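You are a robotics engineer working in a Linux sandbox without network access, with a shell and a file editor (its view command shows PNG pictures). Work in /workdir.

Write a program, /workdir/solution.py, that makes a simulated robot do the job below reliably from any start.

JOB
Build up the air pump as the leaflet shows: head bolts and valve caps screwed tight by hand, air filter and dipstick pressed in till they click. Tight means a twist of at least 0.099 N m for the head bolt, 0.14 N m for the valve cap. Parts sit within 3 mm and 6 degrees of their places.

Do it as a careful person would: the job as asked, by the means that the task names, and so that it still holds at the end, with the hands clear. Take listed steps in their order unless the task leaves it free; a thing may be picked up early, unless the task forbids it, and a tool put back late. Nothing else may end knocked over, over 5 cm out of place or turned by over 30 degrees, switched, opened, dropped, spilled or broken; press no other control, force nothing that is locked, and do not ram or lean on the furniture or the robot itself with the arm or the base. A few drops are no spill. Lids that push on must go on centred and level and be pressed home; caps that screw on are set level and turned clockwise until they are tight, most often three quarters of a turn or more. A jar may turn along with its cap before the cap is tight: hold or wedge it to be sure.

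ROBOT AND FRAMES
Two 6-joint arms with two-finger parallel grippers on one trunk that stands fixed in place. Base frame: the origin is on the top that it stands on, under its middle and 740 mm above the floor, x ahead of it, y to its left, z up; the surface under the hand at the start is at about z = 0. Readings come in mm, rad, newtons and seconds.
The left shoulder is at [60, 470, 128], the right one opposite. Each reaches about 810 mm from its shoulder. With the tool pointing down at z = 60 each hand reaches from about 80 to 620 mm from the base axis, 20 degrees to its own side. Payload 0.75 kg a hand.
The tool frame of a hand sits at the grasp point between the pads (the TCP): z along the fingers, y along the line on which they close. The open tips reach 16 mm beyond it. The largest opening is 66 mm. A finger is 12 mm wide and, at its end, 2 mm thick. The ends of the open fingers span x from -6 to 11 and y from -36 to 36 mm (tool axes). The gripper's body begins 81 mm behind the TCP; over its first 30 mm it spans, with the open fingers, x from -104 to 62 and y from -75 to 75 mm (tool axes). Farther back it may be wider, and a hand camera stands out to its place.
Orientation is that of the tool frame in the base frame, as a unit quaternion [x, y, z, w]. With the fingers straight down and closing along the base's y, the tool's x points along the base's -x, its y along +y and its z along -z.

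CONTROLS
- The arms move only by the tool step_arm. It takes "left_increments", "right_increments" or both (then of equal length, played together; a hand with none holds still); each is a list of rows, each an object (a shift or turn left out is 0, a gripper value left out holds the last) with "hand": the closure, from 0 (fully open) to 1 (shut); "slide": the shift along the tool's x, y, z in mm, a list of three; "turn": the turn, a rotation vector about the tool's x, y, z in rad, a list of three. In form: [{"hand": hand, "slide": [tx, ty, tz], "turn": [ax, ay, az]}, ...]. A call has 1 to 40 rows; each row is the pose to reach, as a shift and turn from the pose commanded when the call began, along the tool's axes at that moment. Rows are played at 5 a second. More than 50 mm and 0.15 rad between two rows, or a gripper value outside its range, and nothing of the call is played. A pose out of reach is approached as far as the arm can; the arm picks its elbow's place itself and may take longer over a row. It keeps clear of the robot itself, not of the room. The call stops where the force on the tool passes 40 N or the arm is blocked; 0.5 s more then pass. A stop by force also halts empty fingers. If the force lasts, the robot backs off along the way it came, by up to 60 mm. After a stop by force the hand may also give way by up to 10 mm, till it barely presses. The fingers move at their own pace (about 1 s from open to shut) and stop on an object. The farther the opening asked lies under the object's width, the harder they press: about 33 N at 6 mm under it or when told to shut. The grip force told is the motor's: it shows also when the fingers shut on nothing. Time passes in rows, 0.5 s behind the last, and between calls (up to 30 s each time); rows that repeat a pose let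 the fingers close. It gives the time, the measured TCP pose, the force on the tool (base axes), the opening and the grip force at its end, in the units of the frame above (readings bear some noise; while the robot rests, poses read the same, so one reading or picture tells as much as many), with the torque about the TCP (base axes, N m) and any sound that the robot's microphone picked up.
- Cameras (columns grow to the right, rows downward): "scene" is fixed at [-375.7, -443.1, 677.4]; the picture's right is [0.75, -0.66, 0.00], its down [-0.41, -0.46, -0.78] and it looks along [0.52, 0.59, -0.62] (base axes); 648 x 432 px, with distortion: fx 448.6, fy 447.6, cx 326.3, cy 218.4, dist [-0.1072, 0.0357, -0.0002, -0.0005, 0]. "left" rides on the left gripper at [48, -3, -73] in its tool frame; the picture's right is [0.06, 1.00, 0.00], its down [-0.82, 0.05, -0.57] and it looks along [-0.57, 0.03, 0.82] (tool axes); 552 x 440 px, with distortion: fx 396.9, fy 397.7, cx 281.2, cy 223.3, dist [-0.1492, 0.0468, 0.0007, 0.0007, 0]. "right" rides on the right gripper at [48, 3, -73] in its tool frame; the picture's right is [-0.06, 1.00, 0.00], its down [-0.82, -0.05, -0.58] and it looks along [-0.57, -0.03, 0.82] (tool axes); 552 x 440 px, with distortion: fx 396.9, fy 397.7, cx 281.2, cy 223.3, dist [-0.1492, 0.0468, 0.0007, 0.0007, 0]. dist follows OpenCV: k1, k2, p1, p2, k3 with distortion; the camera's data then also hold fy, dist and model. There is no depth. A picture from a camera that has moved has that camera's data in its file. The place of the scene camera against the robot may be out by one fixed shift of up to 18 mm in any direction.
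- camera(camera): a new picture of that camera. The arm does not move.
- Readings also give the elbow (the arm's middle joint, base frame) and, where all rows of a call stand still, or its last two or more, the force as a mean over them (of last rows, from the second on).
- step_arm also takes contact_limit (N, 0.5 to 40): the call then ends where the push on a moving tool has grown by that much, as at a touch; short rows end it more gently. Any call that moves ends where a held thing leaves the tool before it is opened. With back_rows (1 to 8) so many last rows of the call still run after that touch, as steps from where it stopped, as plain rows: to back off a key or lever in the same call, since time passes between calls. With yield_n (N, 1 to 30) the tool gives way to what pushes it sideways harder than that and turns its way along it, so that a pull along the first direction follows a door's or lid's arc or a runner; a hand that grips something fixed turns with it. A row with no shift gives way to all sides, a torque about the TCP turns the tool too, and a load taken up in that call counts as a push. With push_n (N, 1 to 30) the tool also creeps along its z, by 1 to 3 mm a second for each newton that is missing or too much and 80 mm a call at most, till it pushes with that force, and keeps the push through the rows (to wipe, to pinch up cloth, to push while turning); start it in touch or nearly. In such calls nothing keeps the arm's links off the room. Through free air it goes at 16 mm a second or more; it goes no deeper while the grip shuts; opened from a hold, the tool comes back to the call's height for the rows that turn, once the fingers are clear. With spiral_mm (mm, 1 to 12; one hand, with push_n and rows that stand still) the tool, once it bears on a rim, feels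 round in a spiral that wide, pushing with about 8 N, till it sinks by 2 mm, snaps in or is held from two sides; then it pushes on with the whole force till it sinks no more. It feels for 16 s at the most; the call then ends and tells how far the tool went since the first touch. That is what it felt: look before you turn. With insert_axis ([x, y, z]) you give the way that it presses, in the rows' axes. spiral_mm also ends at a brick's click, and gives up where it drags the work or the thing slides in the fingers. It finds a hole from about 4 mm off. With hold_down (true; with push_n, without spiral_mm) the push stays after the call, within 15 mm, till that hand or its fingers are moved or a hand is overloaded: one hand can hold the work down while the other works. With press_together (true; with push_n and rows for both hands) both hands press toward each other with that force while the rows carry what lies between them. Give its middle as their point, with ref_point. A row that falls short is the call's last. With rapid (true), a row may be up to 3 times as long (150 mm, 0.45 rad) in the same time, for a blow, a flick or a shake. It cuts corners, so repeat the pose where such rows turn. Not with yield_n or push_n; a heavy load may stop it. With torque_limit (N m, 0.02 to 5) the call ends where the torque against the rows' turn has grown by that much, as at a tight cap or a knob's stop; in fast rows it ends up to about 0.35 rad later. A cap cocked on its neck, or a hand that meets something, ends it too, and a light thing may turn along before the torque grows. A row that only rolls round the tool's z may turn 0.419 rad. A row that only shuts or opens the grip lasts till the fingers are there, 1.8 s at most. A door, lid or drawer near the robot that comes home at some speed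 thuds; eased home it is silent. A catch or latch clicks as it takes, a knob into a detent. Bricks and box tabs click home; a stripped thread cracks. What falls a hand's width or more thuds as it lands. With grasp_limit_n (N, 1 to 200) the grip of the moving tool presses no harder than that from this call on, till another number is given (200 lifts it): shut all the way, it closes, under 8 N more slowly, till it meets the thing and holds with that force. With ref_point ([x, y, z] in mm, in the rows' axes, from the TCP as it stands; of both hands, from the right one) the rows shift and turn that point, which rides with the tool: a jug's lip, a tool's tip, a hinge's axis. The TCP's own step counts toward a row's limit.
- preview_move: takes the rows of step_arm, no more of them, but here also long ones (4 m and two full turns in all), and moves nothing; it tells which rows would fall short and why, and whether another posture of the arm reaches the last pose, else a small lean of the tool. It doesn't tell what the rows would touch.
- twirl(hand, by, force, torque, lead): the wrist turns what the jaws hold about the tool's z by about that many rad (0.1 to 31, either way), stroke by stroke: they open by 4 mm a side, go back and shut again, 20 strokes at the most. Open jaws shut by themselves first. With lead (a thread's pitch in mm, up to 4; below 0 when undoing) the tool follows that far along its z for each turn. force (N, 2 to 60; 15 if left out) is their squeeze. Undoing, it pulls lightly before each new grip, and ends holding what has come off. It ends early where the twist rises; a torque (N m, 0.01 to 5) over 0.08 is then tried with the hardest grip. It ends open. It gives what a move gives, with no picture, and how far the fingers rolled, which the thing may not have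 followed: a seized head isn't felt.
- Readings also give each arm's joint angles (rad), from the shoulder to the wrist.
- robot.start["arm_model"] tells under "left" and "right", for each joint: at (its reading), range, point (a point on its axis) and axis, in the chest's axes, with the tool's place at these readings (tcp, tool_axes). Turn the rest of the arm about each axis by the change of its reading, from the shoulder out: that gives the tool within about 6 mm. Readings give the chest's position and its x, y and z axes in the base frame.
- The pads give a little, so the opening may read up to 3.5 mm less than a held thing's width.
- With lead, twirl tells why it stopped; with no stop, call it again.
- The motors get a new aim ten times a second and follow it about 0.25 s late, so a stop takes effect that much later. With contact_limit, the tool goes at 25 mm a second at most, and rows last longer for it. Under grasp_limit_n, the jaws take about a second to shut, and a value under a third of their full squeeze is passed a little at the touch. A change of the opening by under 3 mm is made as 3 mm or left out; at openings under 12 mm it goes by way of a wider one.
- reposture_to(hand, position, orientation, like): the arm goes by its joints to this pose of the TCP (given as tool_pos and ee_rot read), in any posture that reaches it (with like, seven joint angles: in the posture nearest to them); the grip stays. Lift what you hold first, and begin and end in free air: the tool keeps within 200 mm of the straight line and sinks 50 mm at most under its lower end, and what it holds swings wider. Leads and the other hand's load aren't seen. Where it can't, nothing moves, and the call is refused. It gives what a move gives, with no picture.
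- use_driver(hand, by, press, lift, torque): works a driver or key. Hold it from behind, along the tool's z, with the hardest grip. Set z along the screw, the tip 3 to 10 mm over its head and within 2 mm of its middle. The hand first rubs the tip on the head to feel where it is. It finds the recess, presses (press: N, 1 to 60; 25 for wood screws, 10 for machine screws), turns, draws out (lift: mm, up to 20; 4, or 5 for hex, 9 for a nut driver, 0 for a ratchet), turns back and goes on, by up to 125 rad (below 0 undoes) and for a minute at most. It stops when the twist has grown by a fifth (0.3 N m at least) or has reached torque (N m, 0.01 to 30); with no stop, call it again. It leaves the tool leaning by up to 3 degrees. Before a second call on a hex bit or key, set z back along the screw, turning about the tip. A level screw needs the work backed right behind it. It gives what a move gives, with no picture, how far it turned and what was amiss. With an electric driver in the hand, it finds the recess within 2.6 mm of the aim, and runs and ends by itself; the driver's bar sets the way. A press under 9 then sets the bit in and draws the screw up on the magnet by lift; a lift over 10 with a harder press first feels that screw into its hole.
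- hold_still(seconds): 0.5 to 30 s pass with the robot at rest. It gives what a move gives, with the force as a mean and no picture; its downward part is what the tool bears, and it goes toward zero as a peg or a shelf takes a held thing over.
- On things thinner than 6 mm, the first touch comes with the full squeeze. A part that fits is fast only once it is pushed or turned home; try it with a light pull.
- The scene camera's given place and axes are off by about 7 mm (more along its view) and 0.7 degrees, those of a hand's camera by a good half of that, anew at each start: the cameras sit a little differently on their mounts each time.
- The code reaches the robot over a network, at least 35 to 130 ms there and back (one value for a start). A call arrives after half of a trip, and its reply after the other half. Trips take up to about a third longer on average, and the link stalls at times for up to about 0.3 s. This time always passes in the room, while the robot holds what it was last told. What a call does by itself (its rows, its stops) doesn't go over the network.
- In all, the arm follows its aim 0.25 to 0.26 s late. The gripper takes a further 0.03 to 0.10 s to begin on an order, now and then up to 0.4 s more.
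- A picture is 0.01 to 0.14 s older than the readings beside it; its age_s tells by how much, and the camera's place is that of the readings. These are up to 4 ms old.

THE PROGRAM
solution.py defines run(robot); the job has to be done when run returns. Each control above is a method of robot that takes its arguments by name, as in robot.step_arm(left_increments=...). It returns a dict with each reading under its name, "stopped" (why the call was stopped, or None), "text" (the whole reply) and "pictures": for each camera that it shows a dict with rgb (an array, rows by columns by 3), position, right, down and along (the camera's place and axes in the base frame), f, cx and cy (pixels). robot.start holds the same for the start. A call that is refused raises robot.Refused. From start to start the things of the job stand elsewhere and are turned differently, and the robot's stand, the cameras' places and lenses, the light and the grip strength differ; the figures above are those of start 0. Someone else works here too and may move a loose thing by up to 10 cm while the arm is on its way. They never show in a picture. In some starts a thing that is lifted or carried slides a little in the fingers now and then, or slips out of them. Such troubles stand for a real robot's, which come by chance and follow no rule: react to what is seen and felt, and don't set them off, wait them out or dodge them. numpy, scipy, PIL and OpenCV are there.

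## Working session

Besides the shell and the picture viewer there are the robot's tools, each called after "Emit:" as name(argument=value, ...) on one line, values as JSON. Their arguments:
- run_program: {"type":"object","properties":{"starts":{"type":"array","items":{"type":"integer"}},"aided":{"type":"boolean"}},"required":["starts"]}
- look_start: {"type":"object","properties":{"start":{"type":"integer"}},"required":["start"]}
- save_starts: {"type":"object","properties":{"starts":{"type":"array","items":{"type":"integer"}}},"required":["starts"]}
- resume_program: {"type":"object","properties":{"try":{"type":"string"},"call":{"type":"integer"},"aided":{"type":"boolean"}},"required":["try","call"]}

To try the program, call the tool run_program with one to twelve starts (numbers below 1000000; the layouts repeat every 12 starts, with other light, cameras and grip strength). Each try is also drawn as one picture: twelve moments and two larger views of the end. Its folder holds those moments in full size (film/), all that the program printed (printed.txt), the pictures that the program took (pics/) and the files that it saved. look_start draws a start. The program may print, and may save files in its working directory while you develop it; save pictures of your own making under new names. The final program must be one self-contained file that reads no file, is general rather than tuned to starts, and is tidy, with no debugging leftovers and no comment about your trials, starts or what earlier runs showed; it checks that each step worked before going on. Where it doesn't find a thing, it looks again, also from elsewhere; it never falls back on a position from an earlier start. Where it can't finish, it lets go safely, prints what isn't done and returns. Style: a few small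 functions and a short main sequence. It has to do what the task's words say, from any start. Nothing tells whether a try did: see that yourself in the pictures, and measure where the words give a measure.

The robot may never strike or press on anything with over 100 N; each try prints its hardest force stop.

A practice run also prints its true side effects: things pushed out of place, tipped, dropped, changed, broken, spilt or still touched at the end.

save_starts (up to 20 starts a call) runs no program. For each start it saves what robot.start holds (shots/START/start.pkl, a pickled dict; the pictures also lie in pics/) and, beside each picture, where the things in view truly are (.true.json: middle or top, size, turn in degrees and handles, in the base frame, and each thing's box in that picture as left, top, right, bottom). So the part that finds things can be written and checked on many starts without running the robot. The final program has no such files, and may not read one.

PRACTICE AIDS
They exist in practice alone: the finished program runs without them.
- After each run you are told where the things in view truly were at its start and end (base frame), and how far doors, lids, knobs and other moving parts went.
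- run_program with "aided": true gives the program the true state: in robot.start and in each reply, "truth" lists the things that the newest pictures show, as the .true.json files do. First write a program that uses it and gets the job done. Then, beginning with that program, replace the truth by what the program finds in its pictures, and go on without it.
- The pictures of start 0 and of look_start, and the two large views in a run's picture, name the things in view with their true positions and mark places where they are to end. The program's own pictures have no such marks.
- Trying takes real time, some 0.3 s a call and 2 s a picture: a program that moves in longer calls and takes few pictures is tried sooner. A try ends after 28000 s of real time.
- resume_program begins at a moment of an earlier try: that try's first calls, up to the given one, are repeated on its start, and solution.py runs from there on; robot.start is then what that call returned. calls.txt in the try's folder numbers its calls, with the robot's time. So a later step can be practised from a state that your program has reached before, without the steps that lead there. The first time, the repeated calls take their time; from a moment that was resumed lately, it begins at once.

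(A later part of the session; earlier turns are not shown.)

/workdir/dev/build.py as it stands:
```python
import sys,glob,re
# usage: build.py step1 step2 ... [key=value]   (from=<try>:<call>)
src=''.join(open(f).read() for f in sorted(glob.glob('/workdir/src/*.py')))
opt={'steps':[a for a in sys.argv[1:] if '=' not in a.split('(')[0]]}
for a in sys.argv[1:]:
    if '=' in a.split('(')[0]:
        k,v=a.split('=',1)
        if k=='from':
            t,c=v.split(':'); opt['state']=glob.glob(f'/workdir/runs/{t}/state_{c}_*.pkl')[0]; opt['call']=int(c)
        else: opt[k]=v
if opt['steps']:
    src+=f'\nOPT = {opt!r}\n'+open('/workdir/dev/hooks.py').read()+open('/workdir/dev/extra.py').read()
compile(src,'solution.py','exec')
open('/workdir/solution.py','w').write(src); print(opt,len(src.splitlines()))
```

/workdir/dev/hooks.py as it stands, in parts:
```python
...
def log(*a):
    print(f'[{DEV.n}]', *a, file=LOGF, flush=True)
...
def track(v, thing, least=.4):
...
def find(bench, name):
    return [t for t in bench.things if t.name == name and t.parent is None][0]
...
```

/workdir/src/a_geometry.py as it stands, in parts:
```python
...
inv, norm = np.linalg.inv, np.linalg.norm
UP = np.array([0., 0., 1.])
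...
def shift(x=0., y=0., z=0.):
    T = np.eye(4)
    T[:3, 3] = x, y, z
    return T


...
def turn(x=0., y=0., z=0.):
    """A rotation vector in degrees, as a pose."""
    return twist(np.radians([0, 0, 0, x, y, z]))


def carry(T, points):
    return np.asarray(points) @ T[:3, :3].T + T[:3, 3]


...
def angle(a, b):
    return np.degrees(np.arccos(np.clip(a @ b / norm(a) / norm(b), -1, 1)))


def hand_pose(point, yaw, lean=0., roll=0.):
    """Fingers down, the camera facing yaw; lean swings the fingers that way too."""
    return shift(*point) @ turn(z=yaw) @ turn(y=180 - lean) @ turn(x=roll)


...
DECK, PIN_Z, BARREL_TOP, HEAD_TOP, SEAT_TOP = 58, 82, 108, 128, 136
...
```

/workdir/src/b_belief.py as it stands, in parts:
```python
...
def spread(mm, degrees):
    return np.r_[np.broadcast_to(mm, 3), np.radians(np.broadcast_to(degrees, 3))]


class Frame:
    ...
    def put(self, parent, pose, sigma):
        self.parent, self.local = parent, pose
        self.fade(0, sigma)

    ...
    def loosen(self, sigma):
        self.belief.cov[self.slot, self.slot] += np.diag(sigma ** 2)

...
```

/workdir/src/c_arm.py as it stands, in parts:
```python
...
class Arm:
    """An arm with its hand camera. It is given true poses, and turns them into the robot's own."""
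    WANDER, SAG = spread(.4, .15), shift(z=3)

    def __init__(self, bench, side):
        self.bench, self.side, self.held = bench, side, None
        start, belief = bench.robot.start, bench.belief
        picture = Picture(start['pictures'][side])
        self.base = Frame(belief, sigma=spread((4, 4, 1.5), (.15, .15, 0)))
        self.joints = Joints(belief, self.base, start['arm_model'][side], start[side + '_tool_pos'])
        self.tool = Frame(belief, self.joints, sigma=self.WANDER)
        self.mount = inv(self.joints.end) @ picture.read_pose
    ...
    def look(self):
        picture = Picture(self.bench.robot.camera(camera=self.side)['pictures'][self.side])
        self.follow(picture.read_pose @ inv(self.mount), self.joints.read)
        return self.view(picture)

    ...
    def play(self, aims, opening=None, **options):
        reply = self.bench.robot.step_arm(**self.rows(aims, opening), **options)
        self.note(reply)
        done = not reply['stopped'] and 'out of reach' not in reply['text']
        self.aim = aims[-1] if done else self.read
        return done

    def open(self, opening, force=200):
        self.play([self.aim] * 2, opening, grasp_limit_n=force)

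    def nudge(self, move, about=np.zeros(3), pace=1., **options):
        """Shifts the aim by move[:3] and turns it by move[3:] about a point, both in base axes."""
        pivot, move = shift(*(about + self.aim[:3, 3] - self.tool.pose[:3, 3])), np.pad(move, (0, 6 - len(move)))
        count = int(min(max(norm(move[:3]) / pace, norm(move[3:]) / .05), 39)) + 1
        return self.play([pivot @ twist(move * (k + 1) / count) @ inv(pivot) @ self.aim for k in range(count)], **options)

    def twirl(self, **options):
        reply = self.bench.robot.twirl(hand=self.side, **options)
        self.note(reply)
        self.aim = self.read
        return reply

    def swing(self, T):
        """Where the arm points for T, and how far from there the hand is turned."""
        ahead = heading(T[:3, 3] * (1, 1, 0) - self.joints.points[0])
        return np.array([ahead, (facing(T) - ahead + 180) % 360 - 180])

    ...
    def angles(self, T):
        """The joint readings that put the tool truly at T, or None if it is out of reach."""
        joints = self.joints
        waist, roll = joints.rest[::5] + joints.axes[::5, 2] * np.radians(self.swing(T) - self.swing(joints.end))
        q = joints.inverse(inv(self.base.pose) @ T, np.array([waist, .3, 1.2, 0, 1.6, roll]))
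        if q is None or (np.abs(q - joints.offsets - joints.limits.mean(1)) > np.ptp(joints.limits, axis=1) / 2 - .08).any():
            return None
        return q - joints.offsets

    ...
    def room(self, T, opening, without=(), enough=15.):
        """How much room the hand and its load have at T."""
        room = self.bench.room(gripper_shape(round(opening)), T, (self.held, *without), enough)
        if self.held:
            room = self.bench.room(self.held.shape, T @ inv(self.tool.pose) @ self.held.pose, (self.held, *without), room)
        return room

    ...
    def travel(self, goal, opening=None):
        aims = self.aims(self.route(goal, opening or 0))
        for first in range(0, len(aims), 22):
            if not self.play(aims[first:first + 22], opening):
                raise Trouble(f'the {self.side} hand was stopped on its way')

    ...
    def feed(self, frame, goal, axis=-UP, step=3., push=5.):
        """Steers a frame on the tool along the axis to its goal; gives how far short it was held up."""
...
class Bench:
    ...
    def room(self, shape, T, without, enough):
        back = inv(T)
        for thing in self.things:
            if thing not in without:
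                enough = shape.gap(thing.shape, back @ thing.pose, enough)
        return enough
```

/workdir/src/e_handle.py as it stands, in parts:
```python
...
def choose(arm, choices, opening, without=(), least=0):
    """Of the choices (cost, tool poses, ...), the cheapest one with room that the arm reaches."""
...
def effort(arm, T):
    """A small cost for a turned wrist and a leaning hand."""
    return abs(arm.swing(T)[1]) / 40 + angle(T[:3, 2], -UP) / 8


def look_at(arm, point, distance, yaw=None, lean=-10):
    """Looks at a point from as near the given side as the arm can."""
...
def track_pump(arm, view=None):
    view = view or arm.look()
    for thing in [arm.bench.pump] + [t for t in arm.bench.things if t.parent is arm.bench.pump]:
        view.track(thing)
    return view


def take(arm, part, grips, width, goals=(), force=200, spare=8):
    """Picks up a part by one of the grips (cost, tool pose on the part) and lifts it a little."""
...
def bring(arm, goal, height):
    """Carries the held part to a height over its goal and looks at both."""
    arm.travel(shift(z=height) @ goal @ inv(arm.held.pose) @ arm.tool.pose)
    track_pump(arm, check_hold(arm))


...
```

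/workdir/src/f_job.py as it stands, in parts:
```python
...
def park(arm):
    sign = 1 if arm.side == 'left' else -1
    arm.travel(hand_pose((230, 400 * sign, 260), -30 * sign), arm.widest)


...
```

View /workdir/v/s.png

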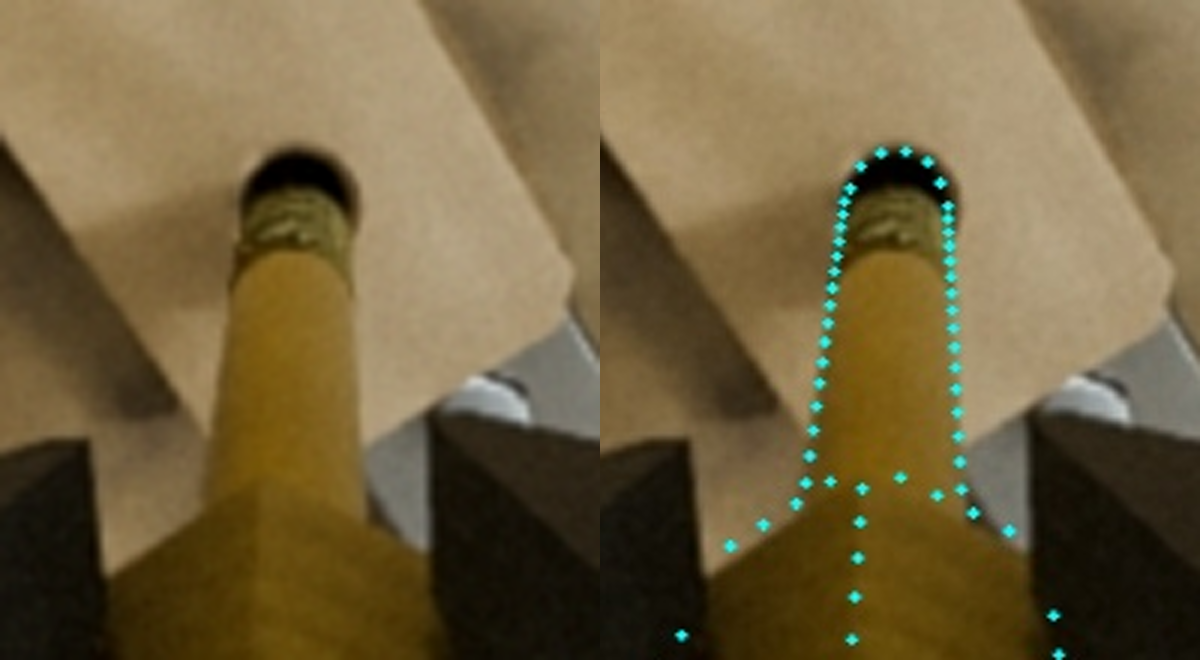

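```bash
cd /workdir; python - <<'E'
s=open('src/c_arm.py').read()
s=s.replace('''        if q is None or (np.abs(q - joints.offsets - joints.limits.mean(1)) > np.ptp(joints.limits, axis=1) / 2 - .08).any():
''','''        if q is None or (np.abs(q - joints.offsets - joints.limits.mean(1)) > np.ptp(joints.limits, axis=1) / 2 - self.MARGINS).any():
''')
s=s.replace("    WANDER, SAG = spread(.4, .15), shift(z=3)\n","    WANDER, SAG, MARGINS = spread(.4, .15), shift(z=3), np.array([.1, .1, .22, .1, .08, .12])\n")
open('src/c_arm.py','w').write(s)
s=open('src/e_handle.py').read()
s=s.replace('''    """A small cost for a turned wrist and a leaning hand."""
    return abs(arm.swing(T)[1]) / 40 + angle(T[:3, 2], -UP) / 8
''','''    """A small cost for a turned wrist, a leaning hand and a stretched arm."""
    q = arm.angles(T)
    return abs(arm.swing(T)[1]) / 40 + angle(T[:3, 2], -UP) / 8 + (99 if q is None else 15 * max(.75 - q[2], 0))
''')
open('src/e_handle.py','w').write(s)
E
cat > dev/extra.py <<'E'
def spun(arm, goal):
    """The goal of a round part, spun so that the hand has the most room."""
    hold = inv(arm.held.pose) @ arm.tool.pose
    return choose(arm, [(effort(arm, shift(z=12) @ goal @ turn(z=a) @ hold), [shift(z=12) @ goal @ turn(z=a) @ hold], goal @ turn(z=a)) for a in range(0, 360, 20)], arm.opening + 12, [t for t in arm.bench.things if t.parent is arm.bench.pump and t.name in ('head', 'barrel')] + [arm.bench.pump])[2]
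def try_bolt(bench, hole, lean):
    arm, bolt, pump = bench.right, bench.find('head bolt'), bench.pump
    park(bench.left)
    head = next(t for t in bench.things if t.name == 'head')
    track_pump(arm, look_at(arm, carry(pump.pose, (0, 0, HEAD_TOP)), 160, 80, 10))
    take(arm, bolt, [(0, hand_pose((0, 0, 95), yaw, lean)) for yaw in range(0, 360, 60)], 13, spare=6)
    arm.feed(arm.tool, shift(z=32) @ arm.tool.pose, UP, push=15)
    goal = spun(arm, head.pose @ shift(*hole, 20))
    bring(arm, shift(np.sign(hole[0]) * 15) @ goal, 14)
    arm.feed(bolt, shift(z=3) @ goal, step=2)
    track_pump(arm)
    log('short', arm.feed(bolt, shift(z=-83.5) @ goal, step=4))
    arm.held.put(pump, inv(pump.pose) @ bolt.pose, spread(1, 1)); arm.held = None
    arm.open(arm.opening + 12); arm.nudge(45 * UP, pace=8)
    arm.look().track(bolt); log([o for o in DEV.newtruth if o['name'] == 'head bolt' and o['centre'][2] > 70])
    bench.last = bolt
def try_twirl(bench, side, n):
    arm, bolt = getattr(bench, side), bench.last
    park(bench.left if side == 'right' else bench.right)
    top = carry(bolt.pose, (0, 0, 103))
    T = hand_pose(top, arm.swing(shift(*top))[0])
    arm.travel(shift(z=30) @ T, 66); track_pump(arm)
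    T = hand_pose(carry(bolt.pose, (0, 0, 103)), arm.swing(shift(*top))[0])
    arm.open(26); arm.feed(arm.tool, T)
    for k in range(n):
        arm.twirl(by=6.283, lead=1.5, torque=.15, force=20)
        arm.play([arm.aim])
        bolt.loosen(spread((.1, .1, 2), (.1, .1, 20)))
        arm.look().track(bolt); log([(o['centre'], o['yaw']) for o in DEV.newtruth if o['name'] == 'head bolt' and o['centre'][2] > 70])
    arm.nudge(45 * UP, pace=8)
E
python dev/build.py "try_bolt(bench,(22,22),14)" "try_twirl(bench,'left',5)" from=013_start0:319
```

```text
{'steps': ['try_bolt(bench,(22,22),14)', "try_twirl(bench,'left',5)"], 'state': '/workdir/runs/013_start0/state_319_stack.pkl', 'call': 319} 1078
```

Emit:
resume_program(try="013_start0", call=319, aided=true)

```text
start 0: the program ran to its end; ended at 710 s after 111 calls; force stops 0; side effects: none; picture: runs/016_start0/film.png
truly, at the start (base frame, mm): piston middle [0.0, 104.0, 17.0], turned -96.0 degrees; piston pin middle [25.0, -100.0, 21.0], turned 1.0 degrees; cylinder barrel middle [24.0, 270.0, 28.0], turned -77.0 degrees; cylinder head middle [148.0, 226.0, 14.0], turned -98.0 degrees; brass valve middle [27.0, -173.0, 7.0], turned -67.0 degrees; valve spring middle [75.0, -56.0, 8.0], turned -68.0 degrees; brass valve middle [103.0, -141.0, 7.0], turned -115.0 degrees; valve spring middle [48.0, -248.0, 8.0], turned -115.0 degrees; head bolt middle [210.0, -131.0, 57.0], turned -90.0 degrees; head bolt middle [210.0, -167.0, 57.0], turned -90.0 degrees; head bolt middle [210.0, -203.0, 57.0], turned -90.0 degrees; head bolt middle [210.0, -239.0, 57.0], turned -90.0 degrees; valve cap middle [244.0, -33.0, 11.0], turned -55.0 degrees; valve cap middle [120.0, -198.0, 11.0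], turned -68.0 degrees; air filter middle [220.0, 336.0, 50.0], turned -90.0 degrees; dipstick middle [220.0, 274.0, 26.0], turned -90.0 degrees
truly, at the end (base frame, mm): cylinder barrel middle [155.0, 50.0, 86.0], turned -90.0 degrees; cylinder head middle [155.0, 50.0, 122.0], turned -90.0 degrees; brass valve middle [27.0, -173.0, 7.0], turned -67.0 degrees; valve spring middle [75.0, -56.0, 8.0], turned -68.0 degrees; brass valve middle [103.0, -141.0, 7.0], turned -115.0 degrees; valve spring middle [48.0, -248.0, 8.0], turned -115.0 degrees; head bolt middle [177.0, 72.0, 99.0], turned 54.0 degrees; head bolt middle [210.0, -167.0, 57.0], turned -90.0 degrees; head bolt middle [210.0, -203.0, 57.0], turned -90.0 degrees; head bolt middle [210.0, -239.0, 57.0], turned -90.0 degrees; valve cap middle [244.0, -33.0, 11.0], turned -55.0 degrees; valve cap middle [120.0, -198.0, 11.0], turned -68.0 degrees; air filter middle [220.0, 336.0, 50.0], turned -90.0 degrees; dipstick middle [220.0, 274.0, 26.0], turned -90.0 degrees; crankcase middle [147.0, 51.0, 46.0], turned -90.0 degrees; leaflet middle [430.0, 133.0, 133.0], turned -85.0 degrees
checkpoint try_bolt 395
checkpoint try_twirl 430
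```

```bash
cd /workdir; cut -c1-520 runs/016_start0/log.txt | awk -F'[][]' '($2>=350)' | grep -v "track crank" | awk '!/ (r|l) 4 /||NR%3==0' | sed 's/ F \[.*\] w/ w/'
```

```text
[352] r 4 head bolt [  55.06 -181.69    9.13] z [0.25 0.64] yaw 0.4 lag [-1.06  2.09  4.32] w 12.0 33.7
[355] r 4 head bolt [  55.01 -180.84   16.18] z [0.23 0.13] yaw 0.7 lag [-0.62  3.29  6.32] w 12.0 33.4
[358] r 4 head bolt [  55.60 -180.05   24.77] z [0.06 0.07] yaw 0.5 lag [-0.62  2.99  6.72] w 12.0 33.2
[361] r 4 head bolt [  55.99 -179.33   33.48] z [-0.05 -0.13] yaw 0.6 lag [-0.82  2.59  7.02] w 12.0 32.7
[363] r 2 head bolt [  55.97 -179.35   37.58] z [-0.09 -0.24] yaw 0.7 lag [-0.72  2.79  7.62] w 12.0 32.9
[368] r 22 head bolt [ 46.49 -79.32 133.73] z [-0.43  0.36] yaw 73.2 lag [-0.66  4.09 -1.13] w 12.0 32.7
[369] r 16 head bolt [ 36.74  19.53 146.52] z [-0.77  0.08] yaw 139.8 lag [ 0.66  1.65 -1.56] w 12.0 32.6
[370]   track head bolt 0.71 moved [-0.13 -0.99  0.27] at [24.54  0.17 90.27] r[ -83.96 -144.38   11.03]
[370]   track head 0.71 moved [-0.16  0.08  0.04] at [ -0.47  -0.66 107.99] r[-0.03 -0.15  0.01]
[371] r 15 head bolt [ 31.19  20.99 143.01] z [-0.43  0.66] yaw 140.1 lag [-3.06  0.72  0.25] w 12.0 33.3
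[372] r 10 head bolt [ 24.56  21.81 130.70] z [-0.03  1.38] yaw 139.9 lag [-2.69 -1.56 10.56] w 12.0 32.6
[373]   track head 0.72 moved [-0.23 -0.17 -0.09] at [ -0.49  -0.68 107.97] r[-0.04 -0.12  0.01]
[376] r 4 head bolt [ 21.47  21.51 118.74] z [-0.20  0.32] yaw 139.9 lag [-1.84 -1.18 10.71] w 12.0 33.0
[379] r 4 head bolt [ 20.64  21.69 106.60] z [-0.06 -0.18] yaw 139.8 lag [-1.04 -0.96 10.91] w 12.0 32.7
[382] r 4 head bolt [20.88 21.50 96.19] z [-0.19 -0.09] yaw 140.2 lag [-0.56 -0.70  9.31] w 12.0 32.8
[385] r 4 head bolt [21.51 21.14 84.54] z [-0.26  0.10] yaw 139.7 lag [-0.80 -0.44  8.91] w 12.0 32.7
[388] r 4 head bolt [21.18 22.02 72.68] z [-0.26 -0.16] yaw 140.0 lag [-0.25 -0.89  8.81] w 12.0 32.7
[391] r 4 head bolt [20.89 21.14 62.98] z [-0.18 -0.08] yaw 140.0 lag [ 0.31 -0.11  6.51] w 12.0 33.1
[392] short 17.951138219070415
[393] r 2 tcp [ 21.29  22.14 155.64] z [ 2.97 14.50] yaw 79.6 lag [-0.14 -0.34  3.41] w 23.9 0.1
[394] r 6 tcp [ 20.75  20.13 197.71] z [ 2.88 14.37] yaw 79.9 lag [0.16 1.46 6.31] w 23.9 0.0
[395]   track head bolt 0.35 moved [0.00 0.00 0.00] at [21.54 21.70 62.50] r[ -0.13  -0.38 139.98]
[395] [{'name': 'head bolt', 'centre': [177.0, 72.0, 106.0], 'size': [13.0, 15.0, 104.0], 'yaw': 46.0, 'tilt': 0, 'foot_top_z': [54.0, 158.0]}]
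[395] === checkpoint try_bolt 119s cpu 4
[395] === step try_twirl(bench,'left',5)
[397] r 22 tcp [  74.94 -448.09  261.89] z [0.51 1.02] yaw 30.3 lag [-1.32  0.47  0.93] w 65.7 0.0
[398] r 1 tcp [  74.72 -450.01  261.96] z [0.20 0.92] yaw 29.9 lag [-0.86  0.20  1.13] w 65.7 0.1
[400] l 17 tcp [ 21.90  22.42 196.00] z [0.24 0.25] yaw -73.7 lag [-0.71 -1.14  2.42] w 65.9 0.1
[401]   track head 0.77 moved [ 0.17 -0.06  0.08] at [ -0.44  -0.69 107.99] r[-0.01 -0.08  0.02]
[401]   track head bolt 0.38 moved [0.00 0.00 0.00] at [21.54 21.70 62.50] r[ -0.13  -0.38 139.98]
[402] l 2 tcp [ 21.77  22.44 196.21] z [0.27 0.27] yaw -73.8 lag [-0.71 -1.04  2.12] w 26.0 0.0
[403] l 4 tcp [ 22.08  21.74 196.12] z [0.30 0.11] yaw -74.0 lag [-1.20 -0.90 -0.78] w 26.0 0.0
[406] l 4 tcp [ 20.40  20.29 187.19] z [ 0.07 -0.00] yaw -74.1 lag [-0.11  0.94 -0.78] w 26.0 0.0
[409] l 4 tcp [ 21.11  21.32 178.99] z [-0.04  0.22] yaw -74.0 lag [-0.09  0.76 -1.58] w 26.0 0.0
[412] l 4 tcp [ 21.85  21.17 171.40] z [ 0.02 -0.10] yaw -73.9 lag [-0.79  0.88 -2.98] w 26.0 0.2
[414] l 3 tcp [ 21.87  21.34 165.09] z [ 0.09 -0.01] yaw -74.0 lag [-1.17  0.68 -2.29] w 26.0 0.0
[415] TEXT twirl {'hand': 'left', 'by': 6.283, 'lead': 1.5, 'torque': 0.15, 'force': 20} fingers rolled: 6.283 | strokes: 4
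[416] l 1 tcp [ 22.34  22.54 165.04] z [0.12 0.70] yaw -72.3 lag [0.00 0.00 0.00] w 65.4 0.0
[417]   track head bolt 0.56 moved [ 0.01  0.50 -6.33] at [21.56 22.16 56.34] r[ -0.39   0.69 136.88]
[417] [([177.0, 72.0, 104.0], 45.0)]
[418] TEXT twirl {'hand': 'left', 'by': 6.283, 'lead': 1.5, 'torque': 0.15, 'force': 20} fingers rolled: 6.283 | strokes: 4
[419] l 1 tcp [ 22.24  22.59 163.49] z [0.27 0.76] yaw -71.4 lag [ 0.10 -0.10  0.00] w 23.0 0.1
[420]   track head bolt 0.70 moved [ 0.08 -0.20 -3.44] at [21.62 22.00 52.96] r[ -0.03   0.22 135.79]
[420] [([177.0, 72.0, 103.0], 46.0)]
[421] TEXT twirl {'hand': 'left', 'by': 6.283, 'lead': 1.5, 'torque': 0.15, 'force': 20} fingers rolled: 6.283 | strokes: 4
[422] l 1 tcp [ 22.21  23.93 161.19] z [0.33 1.29] yaw -70.8 lag [-0.10  0.10 -0.10] w 23.6 0.1
[423]   track head bolt 0.76 moved [-0.03  0.03 -2.06] at [21.62 22.01 50.91] r[  0.05   0.03 130.70]
[423] [([177.0, 72.0, 102.0], 41.0)]
[424] TEXT twirl {'hand': 'left', 'by': 6.283, 'lead': 1.5, 'torque': 0.15, 'force': 20} fingers rolled: 6.283 | strokes: 5
[425] l 1 tcp [ 22.93  21.29 156.02] z [0.60 1.24] yaw 143.5 lag [0.00 0.00 0.00] w 22.2 0.1
[426]   track head bolt 0.82 moved [ 0.55  0.00 -2.57] at [21.83 21.91 48.44] r[  0.02   0.15 143.84]
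[426] [([177.0, 72.0, 101.0], 53.0)]
[427] TEXT twirl {'hand': 'left', 'by': 6.283, 'lead': 1.5, 'torque': 0.15, 'force': 20} fingers rolled: 6.283 | strokes: 3
[428] l 1 tcp [ 21.97  21.64 153.60] z [0.60 1.40] yaw 144.1 lag [0.00 0.00 0.00] w 21.3 0.0
[429]   track head bolt 0.79 moved [ 0.17 -0.02 -0.93] at [21.95 21.88 47.51] r[ -0.07   0.27 145.64]
[429] [([177.0, 72.0, 99.0], 54.0)]
[430] l 6 tcp [ 21.65  22.53 189.34] z [0.31 2.54] yaw 143.9 lag [ 0.30 -0.70  9.20] w 21.3 0.2
[430] === checkpoint try_twirl 466s cpu 6
```

```bash
cd /workdir; ls; wc -l src/*.py dev/*.py; cat src/a_geometry.py
```

```text
dev
pics
runs
shots
solution.py
src
start0
v
  245 src/a_geometry.py
  286 src/b_belief.py
  210 src/c_arm.py
   80 src/e_handle.py
   95 src/f_job.py
   15 dev/an1.py
   15 dev/an2.py
   14 dev/build.py
  126 dev/bundle.py
   42 dev/cal.py
   33 dev/ex_base.py
   21 dev/ex_kin.py
   34 dev/extra.py
  106 dev/geo.py
  126 dev/hooks.py
   20 dev/lib.py
   16 dev/sheet.py
    8 dev/t1.py
   31 dev/t10.py
   35 dev/t11.py
   16 dev/t2.py
   21 dev/t3.py
    8 dev/t4.py
   19 dev/t5.py
   32 dev/t6.py
   26 dev/t7.py
   12 dev/t8.py
   21 dev/t9.py
   45 dev/tune.py
 1758 total
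"""Builds up the air pump of the leaflet with two soft arms.

The hand cameras match the edges of the parts' shapes. One Kalman filter
holds the places of all parts together with the errors of both arms and
cameras, so that a held part can be steered against the very hole it goes in.
Lengths are in mm; poses are 4 x 4 matrices.
"""
import functools
import itertools

import cv2
import numpy as np
from scipy.spatial import ConvexHull
from scipy.spatial.transform import Rotation

inv, norm = np.linalg.inv, np.linalg.norm
UP = np.array([0., 0., 1.])


class Trouble(Exception):
    """A step did not work out."""


# ---------------------------------------------------------------- geometry

def shift(x=0., y=0., z=0.):
    T = np.eye(4)
    T[:3, 3] = x, y, z
    return T


def twist(d):
    """The pose made of a shift d[:3] and a rotation vector d[3:]."""
    T = shift(*d[:3])
    T[:3, :3] = cv2.Rodrigues(np.array(d[3:], float))[0]
    return T


def untwist(T):
    return np.r_[T[:3, 3], Rotation.from_matrix(T[:3, :3]).as_rotvec()]


def turn(x=0., y=0., z=0.):
    """A rotation vector in degrees, as a pose."""
    return twist(np.radians([0, 0, 0, x, y, z]))


def carry(T, points):
    return np.asarray(points) @ T[:3, :3].T + T[:3, 3]


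def adjoint(T):
    R, p = T[:3, :3], T[:3, 3]
    return np.block([[R, np.cross(p, R.T).T], [np.zeros((3, 3)), R]])


def heading(v):
    return np.degrees(np.arctan2(v[1], v[0]))


def angle(a, b):
    return np.degrees(np.arccos(np.clip(a @ b / norm(a) / norm(b), -1, 1)))


def hand_pose(point, yaw, lean=0., roll=0.):
    """Fingers down, the camera facing yaw; lean swings the fingers that way too."""
    return shift(*point) @ turn(z=yaw) @ turn(y=180 - lean) @ turn(x=roll)


# ------------------------------------------------------------------ shapes
# An edge sample is (point, tangent, radius). With a radius it stands for the
# outline of a cylinder about that line, wherever it is seen from.

def ring(r, z, x=0., y=0., n=24):
    a = (np.arange(n) + .5) * 2 * np.pi / n
    return np.c_[x + r * np.cos(a), y + r * np.sin(a), z + 0 * a, -np.sin(a), np.cos(a), 0 * a, 0 * a]


def line(a, b, n=8, radius=0.):
    a, b = np.array(a, float), np.array(b, float)
    t = (np.arange(n)[:, None] + .5) / n
    return np.c_[a + (b - a) * t, np.tile((b - a) / norm(b - a), (n, 1)), np.full(n, radius)]


def wall(r, z0, z1, x=0., y=0., n=6):
    return np.vstack([line((x, y, z0), (x, y, z1), n, s * r) for s in (-1, 1)])


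def loop(corners, z, n=10, trim=.1):
    p = np.c_[np.array(corners, float), np.full(len(corners), z)]
    return np.vstack([line(a + trim * (b - a), b + trim * (a - b), n) for a, b in zip(p, np.roll(p, -1, 0))])


def carry_edges(T, edges):
    return np.c_[carry(T, edges[:, :3]), edges[:, 3:6] @ T[:3, :3].T, edges[:, 6]]


def rect(x0, x1, y0, y1):
    return [(x0, y0), (x1, y0), (x1, y1), (x0, y1)]


def polygon(r, n=16, x=0., y=0.):
    return [(x + r * np.cos(a), y + r * np.sin(a)) for a in np.arange(n) * 2 * np.pi / n]


def prism(corners, z0, z1):
    return np.array([(x, y, z) for x, y in corners for z in (z0, z1)], float)


def rod(r, z0, z1, x=0., y=0.):
    return prism(polygon(r, 16, x, y), z0, z1)


class Shape:
    """Edges to match, and convex lumps that hide things or are in the way."""

    def __init__(self, edges, lumps, colour=None):
        self.edges = np.vstack(edges) if edges else np.zeros((0, 7))
        self.lumps, self.colour = lumps, colour
        hulls = [ConvexHull(v) for v in lumps]
        self.planes = [np.unique(hull.equations.round(4), axis=0) for hull in hulls]
        ribs = [hull.points[list(rib)] for hull in hulls
                for rib in {rib for face in hull.simplices for rib in itertools.combinations(sorted(face), 2)}]
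        self.cloud = np.unique(np.vstack([np.linspace(a, b, int(norm(b - a) / 7) + 2) for a, b in ribs]).round(1), axis=0)
        self.low, self.high = self.cloud.min(0), self.cloud.max(0)
        self.middle = (self.low + self.high) / 2
        self.radius = norm(self.cloud - self.middle, axis=1).max()

    def hides(self, eye, points):
        hidden = np.zeros(len(points), bool)
        for planes in self.planes:
            rate = (points - eye) @ planes[:, :3].T
            t = -(planes[:, :3] @ eye + planes[:, 3] + .3) / np.where(rate == 0, 1e-9, rate)
            hidden |= np.where(rate < 0, t, 0).max(1).clip(0) < np.where(rate >= 0, t, 1).min(1).clip(max=1)
        return hidden

    def distance(self, points):
        return np.min([(points @ p[:, :3].T + p[:, 3]).max(1) for p in self.planes], axis=0)

    def gap(self, other, T, enough):
        """The room between this shape and another one at T, if it is less than enough."""
        if norm(carry(T, other.middle) - self.middle) < self.radius + other.radius + enough:
            for a, points in ((self, carry(T, other.cloud)), (other, carry(inv(T), self.cloud))):
                points = points[((points > a.low - enough) & (points < a.high + enough)).all(1)]
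                enough = a.distance(points).min(initial=enough)
        return enough


DECK, PIN_Z, BARREL_TOP, HEAD_TOP, SEAT_TOP = 58, 82, 108, 128, 136
BOLT_HOLES = [(22, 22), (-22, 22), (22, -22), (-22, -22)]
SEATS = [(0, 48), (0, -48)]
FILLER = (-47, 0, 37)
ALONG_Y = turn(x=-90)


def crankcase_shape():
    eye, pulley = shift(z=PIN_Z) @ ALONG_Y, shift(z=38.2) @ ALONG_Y
    deck, plate = rect(-33, 33, -37, 37), rect(-61.7, 45.4, -61.9, 61.9)
    edges = [ring(3.95, 57, x, y, 14) for x, y in BOLT_HOLES]
    edges += [ring(5.3, 14.5, x, y, 12) for x in (-51.3, 35.3) for y in (-51, 51)]
    edges += [ring(15.8, 57), loop(deck, DECK, 14), loop(plate, 7, 16, .05),
              ring(11.1, 37.1, -47, n=20), ring(4.8, 37.1, -47, n=12),
              carry_edges(eye, np.vstack([ring(8.4, -5.9, n=16), ring(8.4, 5.9, n=16), wall(8.4, -5, 5, n=3)])),
              carry_edges(pulley, np.vstack([ring(26.8, 47.9, n=28), ring(26.8, 63, n=28)]))]
    lumps = [prism(deck, 0, 56.8), prism(rect(-36, 36, -44, 42), 0, 40), prism(plate, 0, 7), rod(11.1, 0, 37.1, -47),
             carry(eye, rod(8.4, -5.9, 5.9)), prism(rect(-7, 7, -5, 5), 50, 75), carry(pulley, rod(26.8, 47.9, 63))]
    return Shape(edges, lumps, 'red')


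def piston_shape():
    a = (np.arange(16) + .5) * np.pi / 8
    x, z = 6.3 * np.cos(a), 16.9 + 6.3 * np.sin(a)
    holes = [np.c_[x, s * np.sqrt(18 ** 2 - x * x), z, -np.sin(a), 0 * a, np.cos(a), 0 * a] for s in (-1, 1)]
    return Shape([ring(16.8, 34, n=32), ring(18, 32.4, n=32), ring(18, .7, n=32), wall(18, 1, 32, n=8)] + holes,
                 [rod(18, .7, 32.4)], 'light')


def barrel_shape():
    side = rect(-28.9, 28.9, -28.9, 28.9)
    edges = [ring(4.25, 49, x, y, 14) for x, y in BOLT_HOLES]
    edges += [ring(21.4, 50, n=32), ring(18, 49, n=32), loop(side, 49.9, 12), loop(side, .5, 12)]
    return Shape(edges, [prism(side, 0, 48.8)], 'dark')


def head_shape():
    side = [(29, -29), (29, 29), (8.8, 61.4), (-8.8, 61.4), (-29, 29), (-29, -29), (-8.8, -61.4), (8.8, -61.4)]
    edges = [ring(4.2, 19.2, x, y, 14) for x, y in BOLT_HOLES]
    edges += [ring(r, 28, x, y, 20) for x, y in SEATS for r in (10.1, 7.7)]
    edges += [ring(6.9, 19.8, n=20), loop(side, 19.8, 8), loop(side, .3, 5)]
    return Shape(edges, [prism(side, 0, 19)] + [rod(10.1, 0, 28, x, y) for x, y in SEATS], 'light')


def bolt_shape():
    head = polygon(7.5, 6)
    edges = [loop(head, 103.9, 4), loop(head, 83.5, 4), wall(3.5, 2, 83, n=20), ring(3.2, .3, n=12)]
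    edges += [line((x, y, 85), (x, y, 103), 5) for x, y in head]
    return Shape(edges, [prism(head, 83.5, 103.9), rod(3.5, 0, 84)], 'brass')


def finger_shape(opening):
    edges, lumps = [], []
    for s in (-1, 1):
        def at(x, y, z):
            return np.array([x, s * (opening / 2 + y), z])
        front, back, nail = at(8.6, 0, 16), at(-1.3, -.1, 15.7), at(8.6, 1.5, 16)
        heel, knuckle = at(-14.3, 3.5, -20), at(15.7, 17.5, -20)
        edges += [line(.85 * front + .15 * back, .1 * front + .9 * back, 6),
                  line(.94 * back + .06 * heel, 1.2 * heel - .2 * back, 12),
                  line(.9 * nail + .1 * knuckle, .2 * nail + .8 * knuckle, 12)]
        middle = [heel, knuckle, at(15.7, 3.5, -20), at(-14.3, 17.5, -20)]
        lumps += [np.array([front, back, nail, at(-1.3, 1.5, 15.7)] + middle),
                  np.array(middle + [at(x, y, z) for x in (-23, 22) for y in (6, 38) for z in (-42, -70)])]
    return Shape(edges, lumps)


@functools.lru_cache(None)
def gripper_shape(opening):
    body = [prism(rect(-22, 22, -75, 75), -111, -81), prism(rect(20, 62, -10, 10), -100, -70),
            prism(rect(-104, -25, -22, 22), -165, -100), prism(polygon(33, 8), -240, -100)]
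    return Shape([], finger_shape(opening).lumps + body)


SHAPES = {
    'crankcase': crankcase_shape(),
    'piston': piston_shape(),
    'piston pin': Shape([ring(4, z, n=12) for z in (-15, 15)] + [ring(4.87, z, n=16) for z in (-14.2, 14.2)]
                        + [wall(4.87, -14, 14, n=14)], [rod(4.87, -14.3, 14.3)], 'dark'),
    'barrel': barrel_shape(),
    'head': head_shape(),
    'head bolt': bolt_shape(),
    'valve': Shape([ring(6.35, 14, n=28), ring(7.5, 12.5), ring(7.5, 1.3), wall(7.05, 5, 9, n=3)],
                   [rod(7.5, 11.5, 12.5), rod(7.05, 1, 13), rod(7.5, 1.3, 3)], 'brass'),
    'valve spring': Shape([ring(7.25, 15), ring(5.4, 15), ring(7.25, .2), wall(7.1, 0, 14)], [rod(7.25, 0, 14.5)], 'green'),
    'valve cap': Shape([ring(13.5, 22, n=32), ring(15, 20, n=32), ring(15, 2, n=32), wall(15, 2, 19, n=8)],
                       [rod(15, 2, 20)], 'brass'),
    'air filter': Shape([ring(r, z, n=32) for r, z in ((19.9, 60), (21.9, 57.1), (21.9, 55.7), (20.7, 41.4), (21.9, 38.2))]
                        + [wall(8.6, 16, 32)],
                        [rod(21.9, 55.7, 57.1), rod(20.4, 41, 59), rod(21.9, 38.2, 41), rod(8.6, 0, 38)], 'dark'),
    'dipstick': Shape([ring(8.15, 43), ring(10.1, 39.4), ring(10.1, 27.7), wall(10.1, 28, 38)],
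                      [rod(10.1, 27.7, 39.4), rod(8.5, 39, 42), rod(2, 0, 28)], 'brass'),
    'mast': Shape([], [rod(46, 0, 52), rod(38, 0, 110), carry(shift(z=100) @ turn(y=-21), prism(polygon(25, 8), 0, 400))]),
    'leaflet': Shape([], [np.array([(x, y, z) for x, z in ((0, 0), (96, 270), (200, 0)) for y in (-260, 260)])]),
    'rack': Shape([], [prism(rect(-16, 16, -22, 22), 0, 28)]),
    'cradle': Shape([], [prism(rect(-12, 12, -7, 7), 0, 15.5), prism(rect(-9, 9, -7, 7), 0, 18.5)]),
}
```

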